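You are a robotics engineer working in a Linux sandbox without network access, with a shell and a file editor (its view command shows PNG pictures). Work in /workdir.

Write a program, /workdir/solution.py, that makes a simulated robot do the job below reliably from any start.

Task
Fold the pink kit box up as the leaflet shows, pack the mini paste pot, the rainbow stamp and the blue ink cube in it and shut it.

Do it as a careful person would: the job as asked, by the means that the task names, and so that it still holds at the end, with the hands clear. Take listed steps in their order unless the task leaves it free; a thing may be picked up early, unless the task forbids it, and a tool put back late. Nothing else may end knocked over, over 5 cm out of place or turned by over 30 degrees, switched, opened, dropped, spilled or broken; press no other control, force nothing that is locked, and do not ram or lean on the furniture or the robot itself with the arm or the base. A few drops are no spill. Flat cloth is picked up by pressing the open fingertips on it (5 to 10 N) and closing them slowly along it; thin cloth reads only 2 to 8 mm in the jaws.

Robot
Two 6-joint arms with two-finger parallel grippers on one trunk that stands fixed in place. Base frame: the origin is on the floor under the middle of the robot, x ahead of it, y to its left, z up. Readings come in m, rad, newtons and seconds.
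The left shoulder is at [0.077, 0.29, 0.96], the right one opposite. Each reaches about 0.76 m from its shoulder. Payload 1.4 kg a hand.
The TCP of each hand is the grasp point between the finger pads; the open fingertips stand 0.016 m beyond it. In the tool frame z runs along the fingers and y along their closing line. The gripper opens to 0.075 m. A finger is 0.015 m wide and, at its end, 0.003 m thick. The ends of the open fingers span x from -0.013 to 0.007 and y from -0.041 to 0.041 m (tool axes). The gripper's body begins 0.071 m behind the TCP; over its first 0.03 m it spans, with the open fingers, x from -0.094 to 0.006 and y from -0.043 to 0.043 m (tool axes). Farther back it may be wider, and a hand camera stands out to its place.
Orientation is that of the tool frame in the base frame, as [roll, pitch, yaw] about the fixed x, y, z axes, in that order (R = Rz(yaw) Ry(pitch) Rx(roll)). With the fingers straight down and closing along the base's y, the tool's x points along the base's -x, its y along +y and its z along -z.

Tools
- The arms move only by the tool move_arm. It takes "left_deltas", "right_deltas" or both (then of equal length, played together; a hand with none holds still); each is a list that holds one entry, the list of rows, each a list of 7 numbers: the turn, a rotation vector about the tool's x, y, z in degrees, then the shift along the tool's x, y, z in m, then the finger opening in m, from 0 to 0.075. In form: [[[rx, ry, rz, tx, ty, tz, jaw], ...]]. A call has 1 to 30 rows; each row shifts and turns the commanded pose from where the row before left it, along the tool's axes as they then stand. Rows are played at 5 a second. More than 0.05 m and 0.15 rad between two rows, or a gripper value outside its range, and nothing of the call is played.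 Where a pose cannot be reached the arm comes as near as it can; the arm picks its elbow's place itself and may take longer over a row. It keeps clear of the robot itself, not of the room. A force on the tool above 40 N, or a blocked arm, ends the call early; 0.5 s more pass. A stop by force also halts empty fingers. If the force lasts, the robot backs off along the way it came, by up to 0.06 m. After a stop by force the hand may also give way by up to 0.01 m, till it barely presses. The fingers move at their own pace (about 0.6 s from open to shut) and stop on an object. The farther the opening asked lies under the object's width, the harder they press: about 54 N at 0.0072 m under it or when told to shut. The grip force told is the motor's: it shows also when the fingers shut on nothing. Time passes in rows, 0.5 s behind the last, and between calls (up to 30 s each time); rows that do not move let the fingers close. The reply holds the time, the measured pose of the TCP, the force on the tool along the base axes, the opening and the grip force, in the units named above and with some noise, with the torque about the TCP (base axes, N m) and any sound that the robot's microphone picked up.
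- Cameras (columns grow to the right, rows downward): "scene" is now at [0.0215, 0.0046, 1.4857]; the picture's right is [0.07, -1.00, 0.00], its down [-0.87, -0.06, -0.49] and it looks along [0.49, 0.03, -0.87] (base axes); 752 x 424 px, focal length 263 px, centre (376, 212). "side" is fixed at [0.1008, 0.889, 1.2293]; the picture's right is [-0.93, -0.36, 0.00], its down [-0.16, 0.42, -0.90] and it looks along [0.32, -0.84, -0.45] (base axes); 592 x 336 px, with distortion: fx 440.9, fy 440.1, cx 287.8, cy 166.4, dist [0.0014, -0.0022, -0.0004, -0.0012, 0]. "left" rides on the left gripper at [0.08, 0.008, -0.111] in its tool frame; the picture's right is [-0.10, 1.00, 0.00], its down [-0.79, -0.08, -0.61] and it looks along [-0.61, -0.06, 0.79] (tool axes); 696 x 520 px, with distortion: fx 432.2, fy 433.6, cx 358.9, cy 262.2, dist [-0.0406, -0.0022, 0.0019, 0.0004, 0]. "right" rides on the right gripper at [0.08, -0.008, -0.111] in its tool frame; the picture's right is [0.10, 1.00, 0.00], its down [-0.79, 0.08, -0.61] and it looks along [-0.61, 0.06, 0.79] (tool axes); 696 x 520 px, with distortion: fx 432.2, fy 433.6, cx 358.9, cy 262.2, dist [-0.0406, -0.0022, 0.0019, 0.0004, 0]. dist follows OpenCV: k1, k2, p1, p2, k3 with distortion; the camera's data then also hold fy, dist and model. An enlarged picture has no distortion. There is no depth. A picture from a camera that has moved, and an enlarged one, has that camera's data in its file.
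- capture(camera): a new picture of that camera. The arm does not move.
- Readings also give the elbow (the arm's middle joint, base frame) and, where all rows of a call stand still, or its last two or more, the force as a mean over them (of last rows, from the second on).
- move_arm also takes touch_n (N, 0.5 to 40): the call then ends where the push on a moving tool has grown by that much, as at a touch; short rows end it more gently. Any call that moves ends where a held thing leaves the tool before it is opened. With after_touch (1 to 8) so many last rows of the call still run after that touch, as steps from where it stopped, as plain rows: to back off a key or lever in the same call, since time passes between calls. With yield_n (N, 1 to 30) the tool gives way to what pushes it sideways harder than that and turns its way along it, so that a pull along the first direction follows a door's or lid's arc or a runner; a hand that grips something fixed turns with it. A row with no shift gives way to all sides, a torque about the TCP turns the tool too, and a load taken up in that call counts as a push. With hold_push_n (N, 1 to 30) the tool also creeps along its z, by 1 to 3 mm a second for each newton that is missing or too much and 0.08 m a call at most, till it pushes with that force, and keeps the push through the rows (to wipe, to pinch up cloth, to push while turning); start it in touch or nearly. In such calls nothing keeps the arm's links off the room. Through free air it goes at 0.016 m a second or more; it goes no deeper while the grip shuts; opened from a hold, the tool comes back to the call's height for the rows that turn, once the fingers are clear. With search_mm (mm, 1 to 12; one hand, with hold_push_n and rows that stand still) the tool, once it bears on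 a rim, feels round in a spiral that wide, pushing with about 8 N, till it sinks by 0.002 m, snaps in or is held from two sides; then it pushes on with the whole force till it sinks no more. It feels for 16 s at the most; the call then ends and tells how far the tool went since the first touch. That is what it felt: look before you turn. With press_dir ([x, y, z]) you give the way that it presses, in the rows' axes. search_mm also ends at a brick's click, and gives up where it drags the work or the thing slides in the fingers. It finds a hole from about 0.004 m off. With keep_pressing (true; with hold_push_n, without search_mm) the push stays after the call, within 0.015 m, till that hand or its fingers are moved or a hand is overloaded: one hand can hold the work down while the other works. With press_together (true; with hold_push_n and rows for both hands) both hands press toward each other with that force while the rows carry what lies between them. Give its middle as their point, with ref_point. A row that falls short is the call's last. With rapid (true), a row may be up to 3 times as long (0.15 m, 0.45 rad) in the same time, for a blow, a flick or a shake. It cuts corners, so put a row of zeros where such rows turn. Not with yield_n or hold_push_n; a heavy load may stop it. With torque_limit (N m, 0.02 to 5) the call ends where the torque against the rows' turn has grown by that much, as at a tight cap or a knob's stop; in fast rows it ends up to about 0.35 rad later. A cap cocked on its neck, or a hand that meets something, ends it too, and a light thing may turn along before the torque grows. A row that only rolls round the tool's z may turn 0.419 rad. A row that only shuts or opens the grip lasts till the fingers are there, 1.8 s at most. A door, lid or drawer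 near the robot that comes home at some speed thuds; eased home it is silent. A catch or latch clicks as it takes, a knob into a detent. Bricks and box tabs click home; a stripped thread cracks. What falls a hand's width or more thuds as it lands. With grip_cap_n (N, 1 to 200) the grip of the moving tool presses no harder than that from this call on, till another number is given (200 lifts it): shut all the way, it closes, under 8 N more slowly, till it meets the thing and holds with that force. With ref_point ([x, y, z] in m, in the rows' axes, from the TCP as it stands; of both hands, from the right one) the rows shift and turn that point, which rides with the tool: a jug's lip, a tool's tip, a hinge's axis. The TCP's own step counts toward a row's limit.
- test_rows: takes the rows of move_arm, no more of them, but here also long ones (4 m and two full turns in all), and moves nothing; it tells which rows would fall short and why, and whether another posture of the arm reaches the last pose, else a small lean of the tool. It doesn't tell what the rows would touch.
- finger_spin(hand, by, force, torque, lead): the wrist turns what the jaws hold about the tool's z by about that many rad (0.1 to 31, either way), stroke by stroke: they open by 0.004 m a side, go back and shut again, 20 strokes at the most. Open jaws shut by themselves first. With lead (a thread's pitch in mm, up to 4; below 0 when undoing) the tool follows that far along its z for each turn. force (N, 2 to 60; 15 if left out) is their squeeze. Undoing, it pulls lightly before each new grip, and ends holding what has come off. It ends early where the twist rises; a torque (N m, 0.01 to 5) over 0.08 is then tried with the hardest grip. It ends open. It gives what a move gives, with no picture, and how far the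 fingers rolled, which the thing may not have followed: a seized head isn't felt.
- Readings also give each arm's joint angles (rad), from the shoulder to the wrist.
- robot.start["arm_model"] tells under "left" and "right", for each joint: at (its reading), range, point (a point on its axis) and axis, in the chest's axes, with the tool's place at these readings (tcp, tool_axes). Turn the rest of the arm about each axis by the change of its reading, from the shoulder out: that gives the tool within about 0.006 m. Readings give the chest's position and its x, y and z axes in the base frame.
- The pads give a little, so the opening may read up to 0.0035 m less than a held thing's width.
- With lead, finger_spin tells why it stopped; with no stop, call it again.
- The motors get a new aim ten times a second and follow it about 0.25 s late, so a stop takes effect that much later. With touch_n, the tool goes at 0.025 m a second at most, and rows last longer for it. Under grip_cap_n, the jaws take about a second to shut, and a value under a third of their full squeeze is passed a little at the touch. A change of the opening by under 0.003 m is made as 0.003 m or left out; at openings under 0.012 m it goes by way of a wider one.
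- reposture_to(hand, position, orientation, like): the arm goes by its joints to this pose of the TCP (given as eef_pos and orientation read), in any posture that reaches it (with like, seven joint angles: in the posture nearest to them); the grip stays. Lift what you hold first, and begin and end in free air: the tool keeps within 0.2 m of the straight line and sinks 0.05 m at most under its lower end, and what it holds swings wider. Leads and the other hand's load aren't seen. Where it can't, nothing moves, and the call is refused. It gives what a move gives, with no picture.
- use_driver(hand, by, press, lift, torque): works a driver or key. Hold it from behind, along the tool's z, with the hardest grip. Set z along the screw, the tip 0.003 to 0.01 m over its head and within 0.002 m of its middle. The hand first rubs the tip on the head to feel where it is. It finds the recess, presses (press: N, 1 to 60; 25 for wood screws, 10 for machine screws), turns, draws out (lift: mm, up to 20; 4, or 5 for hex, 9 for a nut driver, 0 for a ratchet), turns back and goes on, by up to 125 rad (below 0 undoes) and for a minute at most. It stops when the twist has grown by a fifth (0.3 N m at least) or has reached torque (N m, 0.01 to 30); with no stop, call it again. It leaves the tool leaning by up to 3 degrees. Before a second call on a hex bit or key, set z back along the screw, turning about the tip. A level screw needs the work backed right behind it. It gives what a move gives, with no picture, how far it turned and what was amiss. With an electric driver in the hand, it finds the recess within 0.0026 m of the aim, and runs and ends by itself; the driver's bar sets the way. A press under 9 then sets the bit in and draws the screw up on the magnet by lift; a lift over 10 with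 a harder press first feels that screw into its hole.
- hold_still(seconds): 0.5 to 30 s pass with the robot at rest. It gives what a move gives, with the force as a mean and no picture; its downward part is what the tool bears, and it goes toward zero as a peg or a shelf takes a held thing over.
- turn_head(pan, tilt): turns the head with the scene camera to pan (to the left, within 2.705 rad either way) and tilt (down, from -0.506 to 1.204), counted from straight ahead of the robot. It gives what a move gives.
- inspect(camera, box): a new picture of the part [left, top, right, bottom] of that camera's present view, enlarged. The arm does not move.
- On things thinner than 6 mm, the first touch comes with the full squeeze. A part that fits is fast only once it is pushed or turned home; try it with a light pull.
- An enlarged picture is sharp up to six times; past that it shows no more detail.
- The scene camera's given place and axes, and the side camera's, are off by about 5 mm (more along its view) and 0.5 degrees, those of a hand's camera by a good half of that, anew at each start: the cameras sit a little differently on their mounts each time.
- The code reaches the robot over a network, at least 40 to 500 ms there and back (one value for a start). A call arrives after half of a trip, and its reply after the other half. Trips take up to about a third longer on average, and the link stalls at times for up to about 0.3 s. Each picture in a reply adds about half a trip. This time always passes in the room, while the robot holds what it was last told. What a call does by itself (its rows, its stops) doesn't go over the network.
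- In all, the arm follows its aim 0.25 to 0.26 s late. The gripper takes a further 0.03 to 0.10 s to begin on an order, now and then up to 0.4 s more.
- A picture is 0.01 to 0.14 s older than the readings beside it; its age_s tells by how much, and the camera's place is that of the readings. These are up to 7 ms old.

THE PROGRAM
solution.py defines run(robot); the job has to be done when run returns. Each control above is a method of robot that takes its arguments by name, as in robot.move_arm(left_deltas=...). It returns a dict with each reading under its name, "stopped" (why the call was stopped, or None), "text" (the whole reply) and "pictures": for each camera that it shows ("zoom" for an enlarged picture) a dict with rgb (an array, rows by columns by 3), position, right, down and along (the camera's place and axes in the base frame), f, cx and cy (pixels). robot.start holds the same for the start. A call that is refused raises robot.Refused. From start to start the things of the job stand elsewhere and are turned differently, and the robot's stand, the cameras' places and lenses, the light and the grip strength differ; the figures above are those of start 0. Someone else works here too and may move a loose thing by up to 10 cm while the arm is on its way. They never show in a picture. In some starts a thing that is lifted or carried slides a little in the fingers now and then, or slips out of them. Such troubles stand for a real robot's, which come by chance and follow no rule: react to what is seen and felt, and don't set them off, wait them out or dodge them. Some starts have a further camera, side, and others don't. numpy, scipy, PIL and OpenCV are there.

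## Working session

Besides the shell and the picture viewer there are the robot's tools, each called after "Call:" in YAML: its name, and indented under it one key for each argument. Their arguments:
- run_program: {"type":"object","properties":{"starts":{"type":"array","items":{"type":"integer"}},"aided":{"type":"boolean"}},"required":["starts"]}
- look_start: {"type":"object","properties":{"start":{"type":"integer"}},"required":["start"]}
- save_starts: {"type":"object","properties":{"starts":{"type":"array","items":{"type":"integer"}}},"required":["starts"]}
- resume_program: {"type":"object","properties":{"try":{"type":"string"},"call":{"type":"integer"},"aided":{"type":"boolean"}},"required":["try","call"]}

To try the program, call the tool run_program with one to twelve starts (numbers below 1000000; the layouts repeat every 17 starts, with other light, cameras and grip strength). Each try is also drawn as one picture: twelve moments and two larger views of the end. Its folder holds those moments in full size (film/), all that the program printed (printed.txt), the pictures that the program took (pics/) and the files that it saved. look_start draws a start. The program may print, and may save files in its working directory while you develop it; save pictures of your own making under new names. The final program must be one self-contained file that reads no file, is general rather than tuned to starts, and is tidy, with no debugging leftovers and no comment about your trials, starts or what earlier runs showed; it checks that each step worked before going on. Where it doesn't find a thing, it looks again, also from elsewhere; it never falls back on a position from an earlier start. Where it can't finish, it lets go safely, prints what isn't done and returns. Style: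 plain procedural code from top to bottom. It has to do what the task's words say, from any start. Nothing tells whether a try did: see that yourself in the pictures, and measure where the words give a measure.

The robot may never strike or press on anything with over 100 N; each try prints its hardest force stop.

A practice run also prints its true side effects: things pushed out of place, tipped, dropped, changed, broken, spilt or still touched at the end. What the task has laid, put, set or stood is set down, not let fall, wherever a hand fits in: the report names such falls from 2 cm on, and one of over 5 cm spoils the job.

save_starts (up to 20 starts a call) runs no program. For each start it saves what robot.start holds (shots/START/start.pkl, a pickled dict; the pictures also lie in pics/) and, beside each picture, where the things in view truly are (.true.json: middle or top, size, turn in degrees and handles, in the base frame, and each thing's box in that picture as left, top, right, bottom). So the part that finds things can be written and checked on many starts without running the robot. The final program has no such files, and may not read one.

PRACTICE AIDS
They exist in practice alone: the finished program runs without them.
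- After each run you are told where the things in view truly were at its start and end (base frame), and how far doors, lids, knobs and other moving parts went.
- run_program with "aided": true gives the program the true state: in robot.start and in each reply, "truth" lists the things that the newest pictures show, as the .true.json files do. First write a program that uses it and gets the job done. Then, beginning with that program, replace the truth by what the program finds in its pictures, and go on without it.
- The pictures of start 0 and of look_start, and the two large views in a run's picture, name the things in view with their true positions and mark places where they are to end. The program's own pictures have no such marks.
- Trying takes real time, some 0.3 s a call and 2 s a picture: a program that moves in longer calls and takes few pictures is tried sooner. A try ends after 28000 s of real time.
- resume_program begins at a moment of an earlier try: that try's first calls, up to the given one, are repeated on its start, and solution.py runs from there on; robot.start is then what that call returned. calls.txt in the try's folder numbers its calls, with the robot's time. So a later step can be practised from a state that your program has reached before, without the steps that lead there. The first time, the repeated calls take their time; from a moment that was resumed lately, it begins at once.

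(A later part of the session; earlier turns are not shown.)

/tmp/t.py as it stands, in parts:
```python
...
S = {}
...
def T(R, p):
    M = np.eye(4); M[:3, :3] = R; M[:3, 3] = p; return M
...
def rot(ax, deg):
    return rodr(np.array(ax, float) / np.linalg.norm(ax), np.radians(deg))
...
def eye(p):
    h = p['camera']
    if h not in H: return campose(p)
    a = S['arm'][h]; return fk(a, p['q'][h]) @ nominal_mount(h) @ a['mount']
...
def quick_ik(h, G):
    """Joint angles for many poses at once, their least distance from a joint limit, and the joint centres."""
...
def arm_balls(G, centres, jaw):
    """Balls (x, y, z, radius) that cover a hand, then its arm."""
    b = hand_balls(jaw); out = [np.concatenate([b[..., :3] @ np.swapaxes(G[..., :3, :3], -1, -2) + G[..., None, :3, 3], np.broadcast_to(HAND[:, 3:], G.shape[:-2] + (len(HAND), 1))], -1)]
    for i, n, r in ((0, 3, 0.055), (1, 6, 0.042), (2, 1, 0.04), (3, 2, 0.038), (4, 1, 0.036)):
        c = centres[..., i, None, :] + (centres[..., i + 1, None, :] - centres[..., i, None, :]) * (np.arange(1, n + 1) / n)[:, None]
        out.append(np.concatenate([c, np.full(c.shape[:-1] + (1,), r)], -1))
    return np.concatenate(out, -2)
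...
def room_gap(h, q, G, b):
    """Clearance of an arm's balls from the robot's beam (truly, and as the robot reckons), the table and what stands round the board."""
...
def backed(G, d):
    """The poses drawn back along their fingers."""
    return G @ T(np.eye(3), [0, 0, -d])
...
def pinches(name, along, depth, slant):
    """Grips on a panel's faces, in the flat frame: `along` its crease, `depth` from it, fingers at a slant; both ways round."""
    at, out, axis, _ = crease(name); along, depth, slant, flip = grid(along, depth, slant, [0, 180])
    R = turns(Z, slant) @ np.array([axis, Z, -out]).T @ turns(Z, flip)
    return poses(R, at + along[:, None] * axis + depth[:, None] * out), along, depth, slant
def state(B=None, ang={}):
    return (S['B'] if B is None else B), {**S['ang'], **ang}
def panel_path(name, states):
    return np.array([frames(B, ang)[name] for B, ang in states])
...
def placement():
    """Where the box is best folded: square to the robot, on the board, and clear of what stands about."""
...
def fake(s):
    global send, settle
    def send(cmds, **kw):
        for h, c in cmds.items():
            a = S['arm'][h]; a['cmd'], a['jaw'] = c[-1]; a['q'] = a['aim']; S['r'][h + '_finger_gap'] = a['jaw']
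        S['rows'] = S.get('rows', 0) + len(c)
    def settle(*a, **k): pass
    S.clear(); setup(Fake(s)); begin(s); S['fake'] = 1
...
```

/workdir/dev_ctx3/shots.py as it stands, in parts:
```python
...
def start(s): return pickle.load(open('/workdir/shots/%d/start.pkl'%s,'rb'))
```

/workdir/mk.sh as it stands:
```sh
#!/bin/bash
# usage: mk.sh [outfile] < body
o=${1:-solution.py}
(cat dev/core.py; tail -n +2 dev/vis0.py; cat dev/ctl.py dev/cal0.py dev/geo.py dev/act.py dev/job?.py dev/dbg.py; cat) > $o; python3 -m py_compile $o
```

```bash
cd /workdir; cat dev/job3.py dev/job4.py dev/shoehorn_body.txt dev/dbg.py; cat dev/vis0.py; cat /tmp/opt2.txt
```

```text
# ---- the front wall -----------------------------------------------------------------------
def on_face(name, ang, r):
    """The point of a panel's outer face that lies r from the middle of its crease, in the box's frame."""
    at, out, _, _ = crease(name)
    return tf(frames(np.eye(4), {**S['ang'], **ang})[name], at + r * out - CARD / 2 * Z)
def leaning(point, lean):
    """A tool that stands on a point and leans toward the box's front, with its fingers shutting across the front wall."""
    return T(rot(X, lean) @ DOWN, point)
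def variants(P, most=30):
    """The motion P shifted along the wall, slanted and turned about, with the cost of each."""
    along, slant, flip = grid([-0.04, -0.02, 0, 0.02], np.arange(-most, most + 1, 10), [0, 180])
    G = moved(np.array(P) @ poses(turns(Y, slant) @ turns(Z, flip), np.zeros((len(flip), 3)), [0.001, 0, 0.015])[:, None], along[:, None, None] * X)
    return S['B'] @ G, 15 * np.abs(along) + np.abs(slant) / 20
def rolled(a, b):
    top = min(0.85 * b, 97)
    return {'front wall': a, 'wall top': top, 'inner wall': b - top}
def front_angles():
    return S['ang']['front wall'], S['ang']['wall top'] + S['ang']['inner wall']
FRONT = ['front wall', 'wall top', 'inner wall', 'left front ear', 'right front ear']
def roll_plans():
    """Shut fingers push the front wall up and roll the inner wall over it."""
    a, b = front_angles(); steps = [(t, b) for t in np.linspace(a, 72, 4)] + [(90, t) for t in np.linspace(b, 150, 9)]
    P = [leaning(on_face('inner wall', rolled(a, b), 0.02), np.interp(b, [20, 150], [55, 12])) for a, b in steps]
    P = [moved(P[0], [0, -0.045, 0.04]), moved(P[0], [0, -0.045, -0.003])] + P
    b = np.radians([0, 0] + [b for _, b in steps]); push = np.c_[0 * b, np.cos(b), -np.sin(b)] * np.interp(range(len(b)), [2, 3, 6, 8], [0, 1.2, 1.2, 8])[:, None]
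    return *variants(P), push @ S['B'][:3, :3].T
def squeeze_plans(a, b):
    """One finger pushes the front wall up; the other then draws the inner wall down against it."""
    P = [leaning(on_face('front wall', rolled(t, b), 0.03), np.interp(t, [a, 90], [max(38, 92 - a), 38])) @ T(np.eye(3), [0, 0.035, 0]) for t in np.linspace(a, 90, 4)]; jaws = [0.07] * 6
    P = [backed(moved(P[0], -0.008 * Y), 0.06), moved(P[0], -0.008 * Y)] + P
    for b, r, low in ((80, 0.033, 0.03), (95, 0.033, 0.028), (110, 0.033, 0.026), (125, 0.034, 0.024), (140, 0.034, 0.022), (155, 0.035, 0.02), (168, 0.035, 0.018)):
        inner, outer = on_face('inner wall', rolled(90, b), r), on_face('front wall', rolled(90, b), low); span = inner - outer
        P.append(leaning((inner + outer) / 2, np.degrees(np.arctan2(span[2], span[1])))); jaws.append(np.linalg.norm(span))
    return *variants(P), np.array(jaws)
def roll_front():
    h = 'right'; wall = 'left side'; G, cost, push = roll_plans(); some = [0, 1, 2, 6, 9, 12, 14]
    G = G[choose('roll the inner wall', h, G[:, some], 0, cost, [cloud()] + [cloud(FRONT)] * 6, 0.002, [])]
    Q, cost, jaws = squeeze_plans(50, 85); Q = Q[choose('squeeze the front wall', h, Q, jaws, cost + np.abs(quick_ik(h, Q[:, -1])[0] - quick_ik(h, G[-1])[0])[:, 5], cloud(FRONT), 0.002, [])]
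    grips, cost = wall_grips(wall); up = [state(ang={wall: 92})]; P, near = hold_motions(wall, up, grips)
    j = choose('brace', 'left', P, 0.012, cost + 30 * np.maximum(0, 0.03 - grips[:, 1, 3]), near, 0.002, np.vstack([swept(h, G[some], 0), swept(h, Q[::2], jaws[::2])]))
    done = {**{n: 90 for n in FRONT}, 'left side': 90, 'right side': 90}
    if S.get('dry'): S['ang'].update(done); return
    rest(h); grasp('left', wall, P[j, 1]); follow([state()], {'left': -12 * Z})
    travel(h, G[0], 0); line(right=G[1]); settle(h, tol=0.002); line(right=list(G[2:6]), step=1, push={h: push[2:6]}); rep(h, 'up')
    follow(up, {'left': -12 * Z}); rep('left', 'braced')
    for k in range(6, len(G), 3): line(right=list(G[k:k + 3]), step=1, turn=20, push={h: push[k:k + 3]}); rep(h, 'roll')
    bear(h, push[-1], unit(push[-1])); rep(h, 'borne'); dwell(2)
    line(right=list(G[-2:-6:-1]), step=1, turn=20, push={h: push[-2:-6:-1] * [[0.6], [0.4], [0.2], [0]]}); line(right=moved(G[-5], 0.05 * Z), step=0.015); rep(h, 'off')
    S['ang'].update(rolled(50, 85)); travel(h, Q[0], jaws[0]); line(right=Q[1]); settle(h, tol=0.002); rep(h, 'at'); snap(h); inward = S['B'][:3, 1]
    line(right=list(Q[2:6]), step=1, turn=20, push={h: np.outer([0, 2, 3, 4], inward)}); rep(h, 'up'); snap(h)
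    for k in range(6, len(Q)):
        line(right=Q[k], step=0.006, jaws={h: jaws[k]}, push={h: 3 * inward - np.interp(k, [6, 9, 12], [1, 4, 1]) * Z}); rep(h, str(k))
    S['ang'].update(done)
def squeeze(h, newton, jaw=0):
    send({h: [(S['arm'][h]['cmd'], jaw)]}, grip_cap_n=newton)
def seat(h):
    """Squeeze the doubled wall shut, then draw its inner half down into the slots with a light grip."""
    squeeze(h, 200); dwell(1); rep(h, 'shut'); took(h, 'front wall'); line(**{h: [aim(h)] * 2})
    squeeze(h, 12); dwell(1); line(**{h: [aim(h)] * 3}, push={h: -12 * Z}); line(**{h: [aim(h)] * 3}, push={h: -22 * Z}); dwell(1); rep(h, 'down')
    line(**{h: [aim(h)] * 3}); squeeze(h, 200, 0.02); rep(h, 'open'); del S['held'][h]
# ---- the lid ---------------------------------------------------------------------------------
def tray_at(yaw, pitch=0):
    """The tray's pose while the lid is worked on: on the board before the robot, or tipped onto its front edge."""
    B = poses(rot(Z, yaw) @ rot(X, pitch), np.array([0.38, 0.03, 0]))
    return moved(B, (S['board'][2, 3] + 0.003 * (pitch > 0) - tf(B, DOTS['floor'] - CARD / 2 * Z)[:, 2].min()) * Z)
def lid_state(name, yaw, pitch, back, lid, deg):
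    return state(tray_at(yaw, pitch), {'back wall': back, 'lid': lid, name: deg})
TWISTS = {'right lid wing': ((-0.062, 0.038, 90), 1), 'left lid wing': ((0.059, 0.039, -78), 0), 'flap': ((0.007, 0.029, 30), 1)}
def twist(name, states, seconds, kept):
    (along, depth, slant), flip = TWISTS[name]; grip_ = pinches(name, [along], [depth], [slant])[0][flip]
    follow(states[:1]); look(); rep('right', 'shown'); G = panel_path(name, [state()])[0] @ grip_
    travel('left', backed(G, 0.042), 0.04); look(); G = panel_path(name, [state()])[0] @ grip_; line(left=backed(G, 0.03)); settle('left', tol=0.0015); line(left=G, step=0.007); settle('left', tol=0.0015); snap('left')
    grip(left=0); took('left', name); rep('left', 'held')
    for s in states[1:]: follow([s]); rep('left', 'go')
    snap('left'); dwell(seconds); rep('left', 'dwelt')
    follow([kept]); S['held'].pop('left'); grip(left=0.02); line(left=backed(aim('left'), 0.045), step=0.01); snap('left'); print(angles('left'))
def pokes(name, states, depth, alongs, skip):
    """Motions in which shut fingers, at a steady lean, stay against a panel's outer face `depth` from its crease; their cost, and the way they push."""
    at, out, axis, _ = crease(name); F = panel_path(name, states); n = F[:, :3, 2]; R, lean = stances(61)
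    s, k = grid(alongs, range(len(R))); k = k.astype(int); R, lean = R[k], lean[k]
    P = np.einsum('sij,nsj->nsi', F[:, :3, :3], at + np.broadcast_to(depth, len(F))[:, None] * out + s[:, None, None] * axis) + F[:, :3, 3]
    facing = np.einsum('ni,si->ns', R[:, :, 2], n); off = 0.0043 + 0.03 * np.maximum(0, 0.3 - facing)
    G = poses(R[:, None], P - off[..., None] * n, BALL)
    cost = lean / 60 + 8 * np.abs(s) + 3 * np.maximum(0, 0.7 - facing[:, -1]) + 6 * np.maximum(0, -0.1 - facing[:, 0]) + 2 * np.abs(R[:, :, 0] @ S['B'][:3, 1])
    return G, cost, n
def shut():
    at = lambda back, lid, flap=S['ang']['flap']: state(ang={'back wall': back, 'lid': lid, 'flap': flap}); b, l = S['ang']['back wall'], S['ang']['lid']
    rise = [at(b + (90 - b) * t, l + (24 - l) * t) for t in np.linspace(0, 1, 7)]
    fall = [at(90, t) for t in (30, 36, 42, 48, 55, 62, 68)]; tuck = [at(90, 68, t) for t in np.linspace(S['ang']['flap'], 104, 4)] + [at(90, 73, 104), at(90, 78.5, 102)]; home = [at(90, t, 92) for t in (83, 87, 90)]
    states = rise + fall + tuck + home; G, cost, n = pokes('lid', states, np.interp(range(len(states)), [6, 13], [0.142, 0.115]), [-0.02, 0, 0.02], ()); some = [0, 3, 6, 10, 13, len(states) - 1]
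    start = backed(moved(G[:, :1], -0.012 * n[0]), 0.05)
    i = choose('shut the lid', 'left', np.concatenate([start, G[:, some]], 1), 0, cost, [cloud()] + [cloud(['lid'], *states[j]) for j in some], 0.001, []); G, start = G[i], start[i, 0]
    grips, cost = wall_grips('front wall'); P, near = hold_motions('front wall', rise[6:], grips)
    P = P[choose('hold the tray', 'right', P, 0.012, cost, near, 0.002, swept('left', G[some[:3]], 0)), 1]
    Q, cost, m = pokes('flap', tuck, 0.026, [-0.02, 0, 0.02], ()); k = len(rise) + len(fall); Q = np.concatenate([backed(moved(Q[:, :1], -0.015 * m[0]), 0.02), Q], 1)
    Q = Q[choose('tuck the flap in', 'right', Q, 0, cost, [cloud((), *tuck[0])] + [cloud(['flap'], *s) for s in tuck], 0.001, swept('left', G[k:k + 6:5], 0))]
    grasp('right', 'front wall', P); follow([state()], {'right': -10 * Z})
    travel('left', start, 0); line(left=backed(start, -0.05)); snap('left')
    for a, b in ((0, 4), (4, 7)): line(left=list(G[a:b]), step=0.012, push={'left': n[b - 1]}); rep('left', 'rise'); snap('side')
    S['ang'] = rise[-1][1]; let_go('right'); rest('right')
    for a, b in ((7, 9), (9, 11), (11, k)): line(left=list(G[a:b]), step=0.008, push={'left': 1.5 * n[b]}); rep('left', 'fall'); jam()
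    S['ang'] = fall[-1][1]; save_('half')
    travel('right', Q[0], 0); snap('right'); line(right=list(Q[1:5]), step=1, push={'right': m[:4] * np.linspace(0, 3, 4)[:, None]}); rep('right', 'flap'); F = bear('right', 3 * m[3], m[3]); rep('right', 'borne'); snap('right')
    line(right=list(Q[5:]), left=list(G[k + 4:k + 6]), step=0.004, push={'right': F, 'left': 2 * n[k + 5]}); rep('right', 'in'); rep('left', 'in'); snap('right')
    line(right=Q[0], step=0.006); rep('left', 'off')
    line(left=list(G[k + 6:]), step=0.004, push={'left': -4 * Z}); rep('left', 'home'); line(left=[G[-1]] * 3, push={'left': -12 * Z}); rep('left', 'pressed'); snap('right'); dwell(3)
    line(left=[G[-1]] * 2); line(left=moved(G[-1], 0.03 * Z), step=0.005); rep('left', 'up'); snap('right'); dwell(5); rep('left', 'later')
def jam():
    if np.linalg.norm(miss('left')) > 0.012: raise Trouble('jam')
def body():
    at = lambda lid, flap: state(ang={'back wall': 89, 'lid': lid, 'flap': flap}); A=aim('left'); R=A[:3,:3]
    def on_lid(lid): return poses(R, tf(frames(*at(lid,61))['lid'], [0,.1369+.115,CARD/2-.0043]), BALL)
    line(left=on_lid(62), push={'left':-1*Z}); rep('left','raised')
    states=[at(62,t) for t in np.linspace(61,106,6)]; F=panel_path('flap',states); tip=(F@[0,.3422,CARD/2,1])[:,:3]; B=S['B']
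    lean,slant,flip=grid([14,20],[-20,-10,0,10,20],[0,180]); Rr=B[:3,:3]@turns(X,lean)@turns(Y,slant)@turns(Z,flip)@DOWN
    c=np.c_[0*lean+.001,.0045*np.sign(Rr[:,:,1]@B[:3,1]),0*lean+.003]
    G=poses(Rr[:,None],tip[None],c[:,None]); end=poses(Rr,np.tile(tf(B,[0,-.0765,.0605]),(len(Rr),1)),BALL)
    G=np.concatenate([moved(G[:,:1],-.025*B[:3,1]+.02*Z),moved(G[:,:1],-.012*B[:3,1]),G,end[:,None]],1)
    i=choose('tuck','right',G,0,np.abs(slant)/20+lean/40,[cloud((),*states[0])]*2+[cloud(['flap'],*s) for s in states+states[-1:]],0.001); G=G[i]; print(lean[i],slant[i])
    S['ang']=states[0][1]; travel('right',G[0],0); line(right=G[1]); settle('right',tol=.0015); snap('right'); y=B[:3,1]
    for k,f in ((2,.5),(4,1.5),(6,2.5)): line(right=list(G[k:k+2]),step=.004,push={'right':f*y}); rep('right','flap'); snap('right')
    line(left=[on_lid(67),on_lid(72)],right=[between(G[7],G[8],.5),G[8]],step=.004,push={'right':2.5*y,'left':-2*Z}); rep('right','end'); F=bear('right',2.5*y,y); rep('right','borne'); snap('right')
    line(left=[on_lid(76),on_lid(80)],step=.003,push={'left':-4*Z}); rep('left','in'); snap('right')
    line(right=moved(aim('right'),-.03*y+.01*Z),step=.005); rep('left','off')
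    line(left=[on_lid(85),on_lid(90)],step=.003,push={'left':-5*Z}); rep('left','home'); line(left=[aim('left')]*3,push={'left':-12*Z}); rep('left','pressed'); dwell(3); snap('right')
    line(left=[aim('left')]*2); line(left=moved(aim('left'),.05*Z),step=.005); rep('left','up'); snap('right'); dwell(10); rep('left','later'); rest('right'); rest('left')
import sys; sys.path.insert(0, "/workdir/dev")
def note(*a):
    if S.get('verbose', 1): print(*[round(float(x), 3) if isinstance(x, (float, np.floating)) else x for x in a])
def from_truth(t):
    t = {a['name'].replace('pink kit box ', '').replace('lid flap', 'flap'): a for a in t}
    for n in PANELS:
        if n in t and 'now' in t[n]: S['ang'][n] = t[n]['now']
    if 'pink kit box' in t:
        b = t['pink kit box']; B0 = T(rot(Z, b['yaw']), [*b['centre'][:2], b['centre'][2] - 0.001]); flat = b['tilt'] == 0 and b['centre'][2] < 0.7395
        if flat: B0[2, 3] = 0.738
        ns = [n for n in PANELS if n in t and 'pivot' in t[n]]; mk = lambda x: B0 @ T(Rv(x[:3] * [1 - flat, 1 - flat, 1]), x[3:] * [1, 1, 1 - flat])
        def res(x):
            F = frames(mk(x), S['ang']); out = list(tf(mk(x), [0, 0, CARD / 2]) - b['centre'])
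            for n in ns:
                d = tf(inv(F[PANELS[n][0]]), t[n]['pivot']) - np.r_[PANELS[n][1], CARD / 2]; c = np.cross(np.r_[PANELS[n][2], 0], Z)
                out += list(d - c * (d @ c) * ('ear' in n or 'wing' in n))
            return np.r_[out, x * 1e-3]
        S['B'] = mk(least_squares(res, np.zeros(6)).x)
    if 'black project board' in t:
        b = t['black project board']; S['board'] = T(rot(Z, b['yaw'] + 90), [*b['centre'][:2], 0.738])
    for n in ('mini paste pot', 'rainbow stamp', 'blue ink cube'):
        if n in t: S['things'][n] = T(rot(Z, t[n]['yaw']), np.array(t[n]['centre']) - SIZES[n][2] / 2 * Z)
def look():
    if not S.get('fake'): from_truth(sum([snap(c)['truth'] for c in ('scene', 'left', 'side') if c in S['robot'].start['pictures']], []))
def rep(h, tag='', at=TIP):
    if not S.get('fake'): print(tag, *(miss(h) * 1e3).round(0).astype(int), 'F', *force(h).round(0).astype(int), 'g%.0f' % (1e3 * S['r'][h + '_finger_gap']), ' '.join(w for w in angles().split() if w.split('=')[0] in S.get('show', '').split() or not S.get('show')))
def begin(s):
    import sys; sys.path.insert(0, '/workdir/dev'); import shots
    S.update(ang={n: 0.0 for n in PANELS}, things={}, held={}, spring=20, s=s); from_truth(shots.truth(s).values())
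class Fake:
    def __init__(self, s):
        import shots; self.start = shots.start(s)
def fake(s):
    global send, settle
    def send(cmds, **kw):
        for h, c in cmds.items():
            a = S['arm'][h]; a['cmd'], a['jaw'] = c[-1]; a['q'] = a['aim']; S['r'][h + '_finger_gap'] = a['jaw']
        S['rows'] = S.get('rows', 0) + len(c)
    def settle(*a, **k): pass
    S.clear(); setup(Fake(s)); begin(s); S['fake'] = 1
def save_(tag):
    if not S.get('fake'): save('a%d%s' % (S['s'], tag))
def guard(f, *a):
    import traceback
    try: f(*a)
    except Trouble as e:
        print('TROUBLE', e, [t.name for t in traceback.extract_tb(e.__traceback__)][1:]); save('trouble')
def offline(name):
    fake(0); load(S['robot'], name); S['fake'] = 1
def survey(h='left'):
    rest(other(h)); view(h, tf(S['B'], [0, 0.05, 0]))
    if not S.get('fake'): from_truth(snap('scene')['truth'] + snap(h)['truth']); print(angles(h))
def why(h, G, jaw, cost, near, n=4):
    q, room, c = quick_ik(h, G); print('reach', (room.min(1) > 0.07).sum(), 'of', len(G), 'per pose', (room > 0.07).sum(0)); cost = cost + 0 * room[:, 0]
    ok = np.flatnonzero(room.min(1) > 0.07)
    if not len(ok): i = room.min(1).argmax(); print(np.degrees(q[i]).round(), room[i]); return
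    for i in ok[np.argsort(cost[ok])][:n]:
        b = arm_balls(G[i], c[i], jaw); sets = near if isinstance(near, list) else [near] * G.shape[1]
        print(i, 'room', room[i].min().round(2), 'fixed', (room_gap(h, q[i], G[i], b) * 1e3).round(), 'near', [round(1e3 * float(hand_gap(g, j, P))) for g, j, P in zip(G[i], np.broadcast_to(jaw, len(sets)), sets)])
def spy():
    global with_pin
    old = with_pin
    def with_pin(hands, G, jaw, cost, near, *a):
        r = old(hands, G, jaw, cost, near, *a)
        if r[0] == np.inf:
            for h in hands: why(h, G, jaw, cost, near)
        return r
def spy2():
    global choose
    old = choose
    def choose(what, h, G, jaw, cost=0, near=None, need=0.004, rival=None):
        try: i = old(what, h, G, jaw, cost, near, need, rival); print('  dir', G[i, -1, :3, 2].round(2), 'x', G[i, -1, :3, 0].round(2)); return i
        except Trouble:
            q, room, c = quick_ik(h, G); ok = np.flatnonzero(room.min(1) > .07); res = []; print('reach', len(ok), 'of', len(G), (room > .07).sum(0))
            if near is None: near = cloud()
            if rival is None: rival = swept(other(h), aim(other(h)), S['arm'][other(h)]['jaw'])
            for i in ok[:400]:
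                b = arm_balls(G[i], c[i], jaw); g, ap = gaps(h, G[i], b, jaw, near, rival); fx = room_gap(h, q[i], G[i], b).min()
                res.append((round(min(g, ap - .02, fx) * 1e3), 'gap', round(g * 1e3), 'apart', round(ap * 1e3), 'fixed', round(1e3 * fx), G[i, -1, :3, 2].round(2).tolist(), G[i, -1, :3, 0].round(2).tolist(), G[i, -1, :3, 3].round(2).tolist()))
            [print(*r) for r in sorted(res)[::-1][:4]]; raise
from core import *
from scipy.ndimage import map_coordinates
HALF=[(0,-.1918),(.0274,-.1918),(.029,-.1938),(.0615,-.1938),(.063,-.1918),(.076,-.1918),(.079,-.1366),(.082,-.1366),None,
 (.0832,-.1418),(.1215,-.1418),(.1318,-.1218),(.1318,-.0826),None,(.1332,-.0826),(.1332,.0826),None,(.1318,.0826),(.1318,.119),(.1215,.139),(.0832,.139),None,
 (.087,.1432),(.0955,.149),(.1045,.161),(.1135,.175),(.1222,.190),(.1222,.2758),(.0775,.2932),None,(.073,.299),(.0615,.3422),(0,.3422),None,
 (.0268,-.0782),(.0634,-.0782),None,(.0634,-.0817),(.0268,-.0817)]
def outline(step=0.004):
    P=[];D=[];I=[]
    for s in (1,-1):
        for k,(a,b) in enumerate(zip(HALF[:-1],HALF[1:])):
            if a is None or b is None: continue
            a=np.array([s*a[0],a[1],0]); b=np.array([s*b[0],b[1],0]); L=np.linalg.norm(b-a)
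            if L<0.006: continue
            for t in np.arange(0.002,L-0.0015,step):
                P.append(a+(b-a)*t/L); d=(b-a)/L; D.append(s*np.array([d[1],-d[0],0])); I.append(k)
    P=np.array(P);D=np.array(D);I=np.array(I)
    D[I>=len(HALF)-6]*=1
    return P,D,I
def campose(p):
    R=np.array([p['right'],p['down'],p['along']]).T
    return T(Ro.from_matrix(R).as_matrix(),p['position'])
def pix(p,Xc):
    z=np.maximum(Xc[...,2],1e-3); x=Xc[...,0]/z; y=Xc[...,1]/z
    if 'dist' in p:
        k1,k2,p1,p2,k3=p['dist']; r2=np.minimum(x*x+y*y,3); g=1+k1*r2+k2*r2**2+k3*r2**3
        x,y=x*g+2*p1*x*y+p2*(r2+2*x*x), y*g+p1*(r2+2*y*y)+2*p2*x*y
    return np.stack([x*p['f']+p['cx'],y*p.get('fy',p['f'])+p['cy']],-1)
def fingermask(p,tool,jaw,grow=0.004):
    C=inv(campose(p))@tool; m=np.zeros(p['rgb'].shape[:2],np.uint8)
    for s in (1,-1):
        for part in ([(.006,.002,.016),(-.005,.002,.016),(.006,.006,-.013),(-.032,.006,-.013)],[(.006,.006,-.013),(-.032,.006,-.013),(.006,.023,-.057),(-.07,.023,-.057)],[(.006,.024,-.05),(-.095,.024,-.05),(.006,.024,-.075),(-.095,.024,-.075)]):
            pts=np.array([(x,s*(jaw/2+y*k),z) for x,y,z in part for k in (0,1)])
            cv2.fillConvexPoly(m,cv2.convexHull(pix(p,tf(C,pts)).astype(np.int32)),1)
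    pts=np.array([(x,y,z) for x in(.006,-.095) for y in(-.05,.05) for z in(-.068,-.08)]); cv2.fillConvexPoly(m,cv2.convexHull(pix(p,tf(C,pts)).astype(np.int32)),1)
    k=int(grow/0.13*p['f'])*2+1
    return cv2.dilate(m,np.ones((k,k)))>0
def fitblank(p,CB,mask,dbg=False,ranges=(40,25,12,6,3,3)):
    # CB: box in camera frame
    im=p['rgb'].astype(np.float32); lin=im[...,0]
    P,N,I=outline(); hh,ww=lin.shape
    pink=cv2.GaussianBlur((im[...,0]-im[...,1]),(0,0),1.0)
    for rg in ranges:
        cam=inv(CB)[:3,3]; PP=P.copy(); PP[:,2]=np.where(((cam-P)*N).sum(1)>0,0.0,0.0015)
        uv=pix(p,tf(CB,PP)); n=pix(p,tf(CB,PP+N*1e-3))-uv; t=pix(p,tf(CB,PP+np.cross(N,Z)*1e-3))-uv; t/=np.linalg.norm(t,axis=1)[:,None]+1e-9
        n=n-t*(n*t).sum(1)[:,None]; n/=np.linalg.norm(n,axis=1)[:,None]+1e-9
        s=np.arange(-rg-2,rg+2.01,0.5); Q=uv[:,None]+n[:,None]*s[None,:,None]
        f=pink if rg>6 else lin
        v=map_coordinates(f,[Q[...,1],Q[...,0]],order=1,cval=np.nan); mm=map_coordinates(mask.astype(np.uint8),[Q[...,1],Q[...,0]],order=0,cval=1)>0
        v[mm]=np.nan; g=np.nan_to_num(v[:,:-4]-v[:,4:],nan=-1); k=g.argmax(1); gi=np.arange(len(k))
        ok=(g[gi,k]>(10 if rg>6 else 25))&(k>1)&(k<g.shape[1]-2)
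        if rg>6: ok&=I<len(HALF)-6
        k=np.clip(k,2,g.shape[1]-3); w=np.maximum(g[gi[:,None],k[:,None]+np.arange(-2,3)],0)**2; off=s[k+2]+0.5*(w@np.arange(-2,3))/(w.sum(1)+1e-9)
        tgt=uv+n*off[:,None]
        def res(x): return ((pix(p,tf(T(Rv(x[:3]),x[3:6]*0.3)@CB,PP[ok]))-tgt[ok])*n[ok]).sum(1)
        o=least_squares(lambda x:np.r_[res(x),x*(50 if rg>12 else 1)],np.zeros(6),loss='cauchy',f_scale=max(.4,rg/8))
        CB=T(Rv(o.x[:3]),o.x[3:6]*0.3)@CB; e=res(o.x)
    sc=np.abs(((pix(p,tf(CB,PP+N*1e-3))-pix(p,tf(CB,PP)))*n).sum(1))
    return CB,e,ok,dict(uv=pix(p,tf(CB,PP)),tgt=tgt,I=I,mm=-e/sc[ok],P=P,cov=np.linalg.inv(o.jac.T@o.jac))
fake(5); S['board']=T(np.eye(3),[.42,.1,.738]); S['things']={}
import sys
def es(f,lo,hi,n=40,gen=25,seed=0):
    rng=np.random.default_rng(seed); lo,hi=np.array(lo,float),np.array(hi,float)
    P=rng.uniform(size=(n*6,len(lo)))
    for g in range(gen):
        c=np.array([f(lo+p*(hi-lo)) for p in P]); k=np.argsort(c)[:n//4]; E=P[k]; bestp=E[0]
        P=np.vstack([E[:3],np.clip(E[rng.integers(len(E),size=n)]+0.7*(E[rng.integers(len(E),size=n)]-E[rng.integers(len(E),size=n)])+0.015*rng.normal(size=(n,len(lo))),0,1)])
    return lo+bestp*(hi-lo)
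def st_(yaw,roll,near,far,x=.39,y=.05):
    B=T(rot(Z,yaw)@rot(Y,-roll),[x,y,0]); ang={**S['ang'],'left side':near,'right side':far}; F=frames(B,ang)
    low=min(tf(F[n],np.c_[PANELS[n][3],np.zeros(len(PANELS[n][3]))])[:,2].min() for n in ('floor','left lid wing','right lid wing','left side','right side'))
    return moved(B,(.738-low)*Z),ang
def gside(name,y,sl,flip):
    s=crease(name)[2][1]; G=pinches(name,[y*s],[.036],[sl*s])[0][flip]; return G
for n in ('left side','right side'): assert -gside(n,.02,30,0)[1,2]*1>0 or 1
def ev(h,name,grip,sts,first=False):
    G=panel_path(name,sts)@grip; G=np.concatenate([backed(G[:1],.04),G]) if first else G
    q,room,c=quick_ik(h,G); b=arm_balls(G,c,.02); fx=room_gap(h,q,G,b).min()
    return room.min()-max(0,np.abs(np.diff(q,axis=0)).max()-1.5),fx,b,q,G
```

View /workdir/start0/pics/000_scene.png

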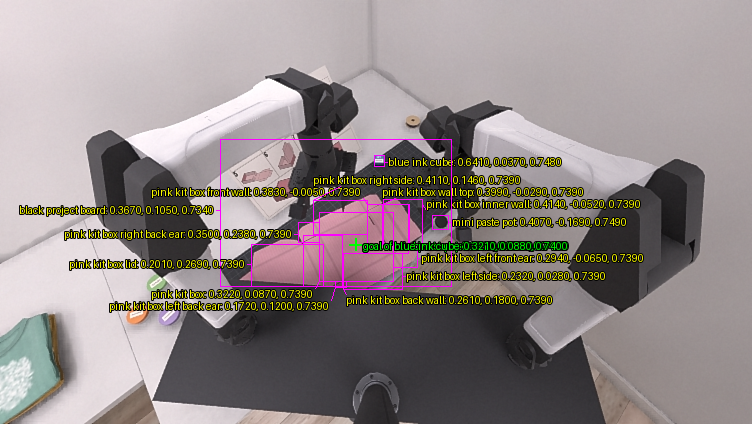

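```bash
cd /workdir; export OMP_NUM_THREADS=1; ./mk.sh /tmp/t.py <<'E'
S['verbose']=0
for s in range(17):
    fake(s); b=S['board']; B=S['B']; P=placement(); yaw=lambda M:np.degrees(np.arctan2(M[1,0],M[0,0]))
    print(s,'board %.3f %.3f %.0f'%(*b[:2,3],yaw(b)),'box %.3f %.3f %.0f'%(*B[:2,3],yaw(B)),'place %.2f %.2f %.0f'%(*P[:2,3],yaw(P)),[M[:3,3].round(2).tolist() for M in S['things'].values()], list(S['robot'].start['pictures']), np.round(S['robot'].start['pictures']['scene']['position'],2))
E
python3 /tmp/t.py
```

```text
place 0.38 0.04 21.0
0 board 0.367 0.105 46 box 0.322 0.087 34 place 0.38 0.04 21 [[0.41, -0.17, 0.74], [0.5, -0.22, 0.74], [0.64, 0.04, 0.74]] ['scene', 'right', 'left', 'side'] [0.02 0.   1.49]
place 0.39 0.07 3.0
1 board 0.373 0.171 -1 box 0.367 0.160 -1 place 0.39 0.07 3 [[0.44, -0.16, 0.74], [0.36, -0.17, 0.74], [0.23, -0.16, 0.74]] ['scene', 'right', 'left', 'side'] [ 0.13 -0.07  1.75]
place 0.38 0.04 24.0
2 board 0.345 0.115 47 box 0.350 0.104 47 place 0.38 0.04 24 [[0.59, 0.06, 0.74], [0.41, -0.12, 0.74], [0.6, -0.06, 0.74]] ['scene', 'right', 'left', 'side'] [ 0.36 -0.19  1.71]
place 0.38 0.03 24.0
3 board 0.311 0.137 47 box 0.316 0.126 47 place 0.38 0.03 24 [[0.59, 0.07, 0.74], [0.5, -0.17, 0.74], [0.37, -0.13, 0.74]] ['scene', 'right', 'left', 'side'] [ 0.36 -0.26  1.78]
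place 0.38 0.04 21.0
4 board 0.395 0.077 45 box 0.399 0.065 45 place 0.38 0.04 21 [[0.54, -0.18, 0.74], [0.44, -0.16, 0.74], [0.68, -0.02, 0.74]] ['scene', 'right', 'left', 'side'] [ 0.19 -0.    1.75]
place 0.39 0.06 0.0
5 board 0.437 0.120 0 box 0.432 0.108 0 place 0.39 0.06 0 [[0.27, -0.18, 0.74], [0.53, -0.23, 0.74], [0.33, -0.09, 0.74]] ['scene', 'right', 'left', 'side'] [0.56 0.13 1.78]
place 0.41 0.06 -6.0
6 board 0.479 0.155 0 box 0.473 0.143 -1 place 0.41 0.06 -6 [[0.48, -0.18, 0.74], [0.5, -0.09, 0.74], [0.61, -0.19, 0.74]] ['scene', 'right', 'left', 'side'] [0.54 0.17 1.77]
place 0.39 0.06 0.0
7 board 0.385 0.106 1 box 0.363 0.152 -4 place 0.39 0.06 0 [[0.28, -0.28, 0.74], [0.34, -0.2, 0.74], [0.22, -0.16, 0.74]] ['scene', 'right', 'left', 'side'] [0.28 0.37 1.76]
place 0.39 0.08 0.0
8 board 0.380 0.102 1 box 0.353 0.126 2 place 0.39 0.08 0 [[0.31, -0.27, 0.74], [0.41, -0.15, 0.74], [0.52, -0.1, 0.74]] ['scene', 'right', 'left', 'side'] [ 0.14 -0.11  1.75]
place 0.39 0.06 0.0
9 board 0.370 0.075 2 box 0.376 0.114 -3 place 0.39 0.06 0 [[0.55, -0.17, 0.74], [0.56, -0.24, 0.73], [0.28, -0.29, 0.74]] ['scene', 'right', 'left', 'side'] [ 0.13 -0.13  1.81]
place 0.37 0.05 6.0
10 board 0.388 0.151 45 box 0.334 0.187 41 place 0.37 0.05 6 [[0.54, 0.07, 0.74], [0.43, -0.13, 0.74], [0.59, -0.08, 0.74]] ['scene', 'right', 'left', 'side'] [ 0.22 -0.29  1.83]
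place 0.41 0.06 0.0
11 board 0.474 0.023 2 box 0.469 0.011 2 place 0.41 0.06 0 [[0.45, -0.24, 0.74], [0.38, -0.32, 0.74], [0.66, -0.3, 0.74]] ['scene', 'right', 'left', 'side'] [ 0.71 -0.33  2.06]
place 0.41 0.06 0.0
12 board 0.471 0.091 1 box 0.413 0.103 1 place 0.41 0.06 0 [[0.65, -0.18, 0.73], [0.57, -0.14, 0.74], [0.32, -0.21, 0.74]] ['scene', 'right', 'left', 'side'] [ 0.14 -0.07  1.77]
place 0.38 0.06 6.0
13 board 0.349 0.202 44 box 0.353 0.190 44 place 0.38 0.06 6 [[0.58, -0.04, 0.74], [0.49, -0.0, 0.74], [0.39, -0.07, 0.74]] ['scene', 'right', 'left', 'side'] [0.53 0.14 1.72]
place 0.38 0.04 24.0
14 board 0.300 0.161 47 box 0.305 0.149 47 place 0.38 0.04 24 [[0.38, -0.12, 0.74], [0.57, -0.08, 0.74], [0.61, 0.1, 0.74]] ['scene', 'right', 'left', 'side'] [0.02 0.01 1.48]
place 0.39 0.06 0.0
15 board 0.428 0.172 -2 box 0.423 0.161 -2 place 0.39 0.06 0 [[0.53, -0.2, 0.74], [0.58, -0.14, 0.74], [0.29, -0.19, 0.74]] ['scene', 'right', 'left', 'side'] [ 0.21 -0.01  1.83]
place 0.38 0.02 21.0
16 board 0.344 0.104 44 box 0.348 0.092 44 place 0.38 0.02 21 [[0.38, -0.14, 0.74], [0.58, 0.05, 0.74], [0.63, -0.04, 0.74]] ['scene', 'right', 'left', 'side'] [ 0.54 -0.19  1.77]
```

```bash
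cd /workdir; export OMP_NUM_THREADS=1; ./mk.sh /tmp/t.py <<'E'
S['verbose']=0
fake(5); S['things']={}
degs=np.arange(20,146,5)
for x,y,yaw in [(.38,.03,25),(.38,.06,10),(.39,.06,0),(.41,.06,0),(.42,.06,10),(.42,.03,20),(.42,.12,10),(.42,.0,0)]:
  S['board']=T(np.eye(3),[x+.04,.1,.738]); S['B']=T(rot(Z,yaw),[x,y,.738]); print(x,y,yaw)
  for name in ('right side','left side'):
    grips,al,dp,sl=pinches(name,np.arange(-.06,.061,.015),[.037],np.arange(-70,71,10))
    F=panel_path(name,[state(ang={name:d}) for d in degs]); G=F@grips[:,None]
    for h in H:
        q,room,c=quick_ik(h,G); ok=room>.1
        Gb=backed(G,.04); qb,rb,cb=quick_ik(h,Gb)
        fx=room_gap(h,q,G,arm_balls(G,c,.02))>.005; fb=(room_gap(h,qb,Gb,arm_balls(Gb,cb,.03))>.005)&(rb>.07)
        res=[]
        for i in range(len(G)):
            for j in range(len(degs)):
                if fb[i,j] and ok[i,j] and fx[i,j]:
                    k=j
                    while k+1<len(degs) and ok[i,k+1] and fx[i,k+1] and np.abs(q[i,k+1]-q[i,k]).max()<.6: k+=1
                    res.append((degs[j],degs[k],abs(sl[i]),sl[i],al[i]))
        out=[]
        for lim in (40,50,60,70):
            for ms in (40,70):
                r=[v for v in res if v[0]<=lim and v[2]<=ms]
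                out.append('%d'%max([v[1] for v in r]) if r else '-')
        print('   ',name,h,'start<=40,50,60,70 (slant40/70):',' '.join(a+'/'+b for a,b in zip(out[::2],out[1::2])))
E
python3 /tmp/t.py
```

```text
0.38 0.03 25
    right side left start<=40,50,60,70 (slant40/70): 145/145 145/145 145/145 145/145
    right side right start<=40,50,60,70 (slant40/70): -/- -/- -/- -/-
    left side left start<=40,50,60,70 (slant40/70): -/- 145/145 145/145 145/145
    left side right start<=40,50,60,70 (slant40/70): 120/125 125/130 125/130 125/130
0.38 0.06 10
    right side left start<=40,50,60,70 (slant40/70): -/- -/- 145/145 145/145
    right side right start<=40,50,60,70 (slant40/70): -/- -/- -/- -/-
    left side left start<=40,50,60,70 (slant40/70): -/- 120/120 145/145 145/145
    left side right start<=40,50,60,70 (slant40/70): -/- -/- 135/145 135/145
0.39 0.06 0
    right side left start<=40,50,60,70 (slant40/70): -/- -/- -/- 145/145
    right side right start<=40,50,60,70 (slant40/70): -/- -/- -/- -/145
    left side left start<=40,50,60,70 (slant40/70): -/- -/- 145/145 145/145
    left side right start<=40,50,60,70 (slant40/70): -/- -/- 145/145 145/145
0.41 0.06 0
    right side left start<=40,50,60,70 (slant40/70): -/- -/- -/- 135/145
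    right side right start<=40,50,60,70 (slant40/70): -/- -/- -/- -/145
    left side left start<=40,50,60,70 (slant40/70): -/- 140/145 140/145 140/145
    left side right start<=40,50,60,70 (slant40/70): -/- 140/145 140/145 140/145
0.42 0.06 10
    right side left start<=40,50,60,70 (slant40/70): -/- -/- 120/140 145/145
    right side right start<=40,50,60,70 (slant40/70): -/- -/- -/- -/-
    left side left start<=40,50,60,70 (slant40/70): 90/90 145/145 145/145 145/145
    left side right start<=40,50,60,70 (slant40/70): 40/40 130/135 130/135 130/135
0.42 0.03 20
    right side left start<=40,50,60,70 (slant40/70): -/- -/145 145/145 145/145
    right side right start<=40,50,60,70 (slant40/70): -/- -/- -/- -/-
    left side left start<=40,50,60,70 (slant40/70): 120/120 145/145 145/145 145/145
    left side right start<=40,50,60,70 (slant40/70): 120/125 125/125 125/125 125/125
0.42 0.12 10
    right side left start<=40,50,60,70 (slant40/70): -/- -/- 120/120 145/145
    right side right start<=40,50,60,70 (slant40/70): -/- -/- -/- -/-
    left side left start<=40,50,60,70 (slant40/70): 105/105 145/145 145/145 145/145
    left side right start<=40,50,60,70 (slant40/70): -/- 125/130 125/130 125/130
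0.42 0.0 0
    right side left start<=40,50,60,70 (slant40/70): -/- -/- -/- 120/120
    right side right start<=40,50,60,70 (slant40/70): -/- -/- -/- 120/120
    left side left start<=40,50,60,70 (slant40/70): -/- 140/145 140/145 140/145
    left side right start<=40,50,60,70 (slant40/70): -/- 140/145 140/145 140/145
```

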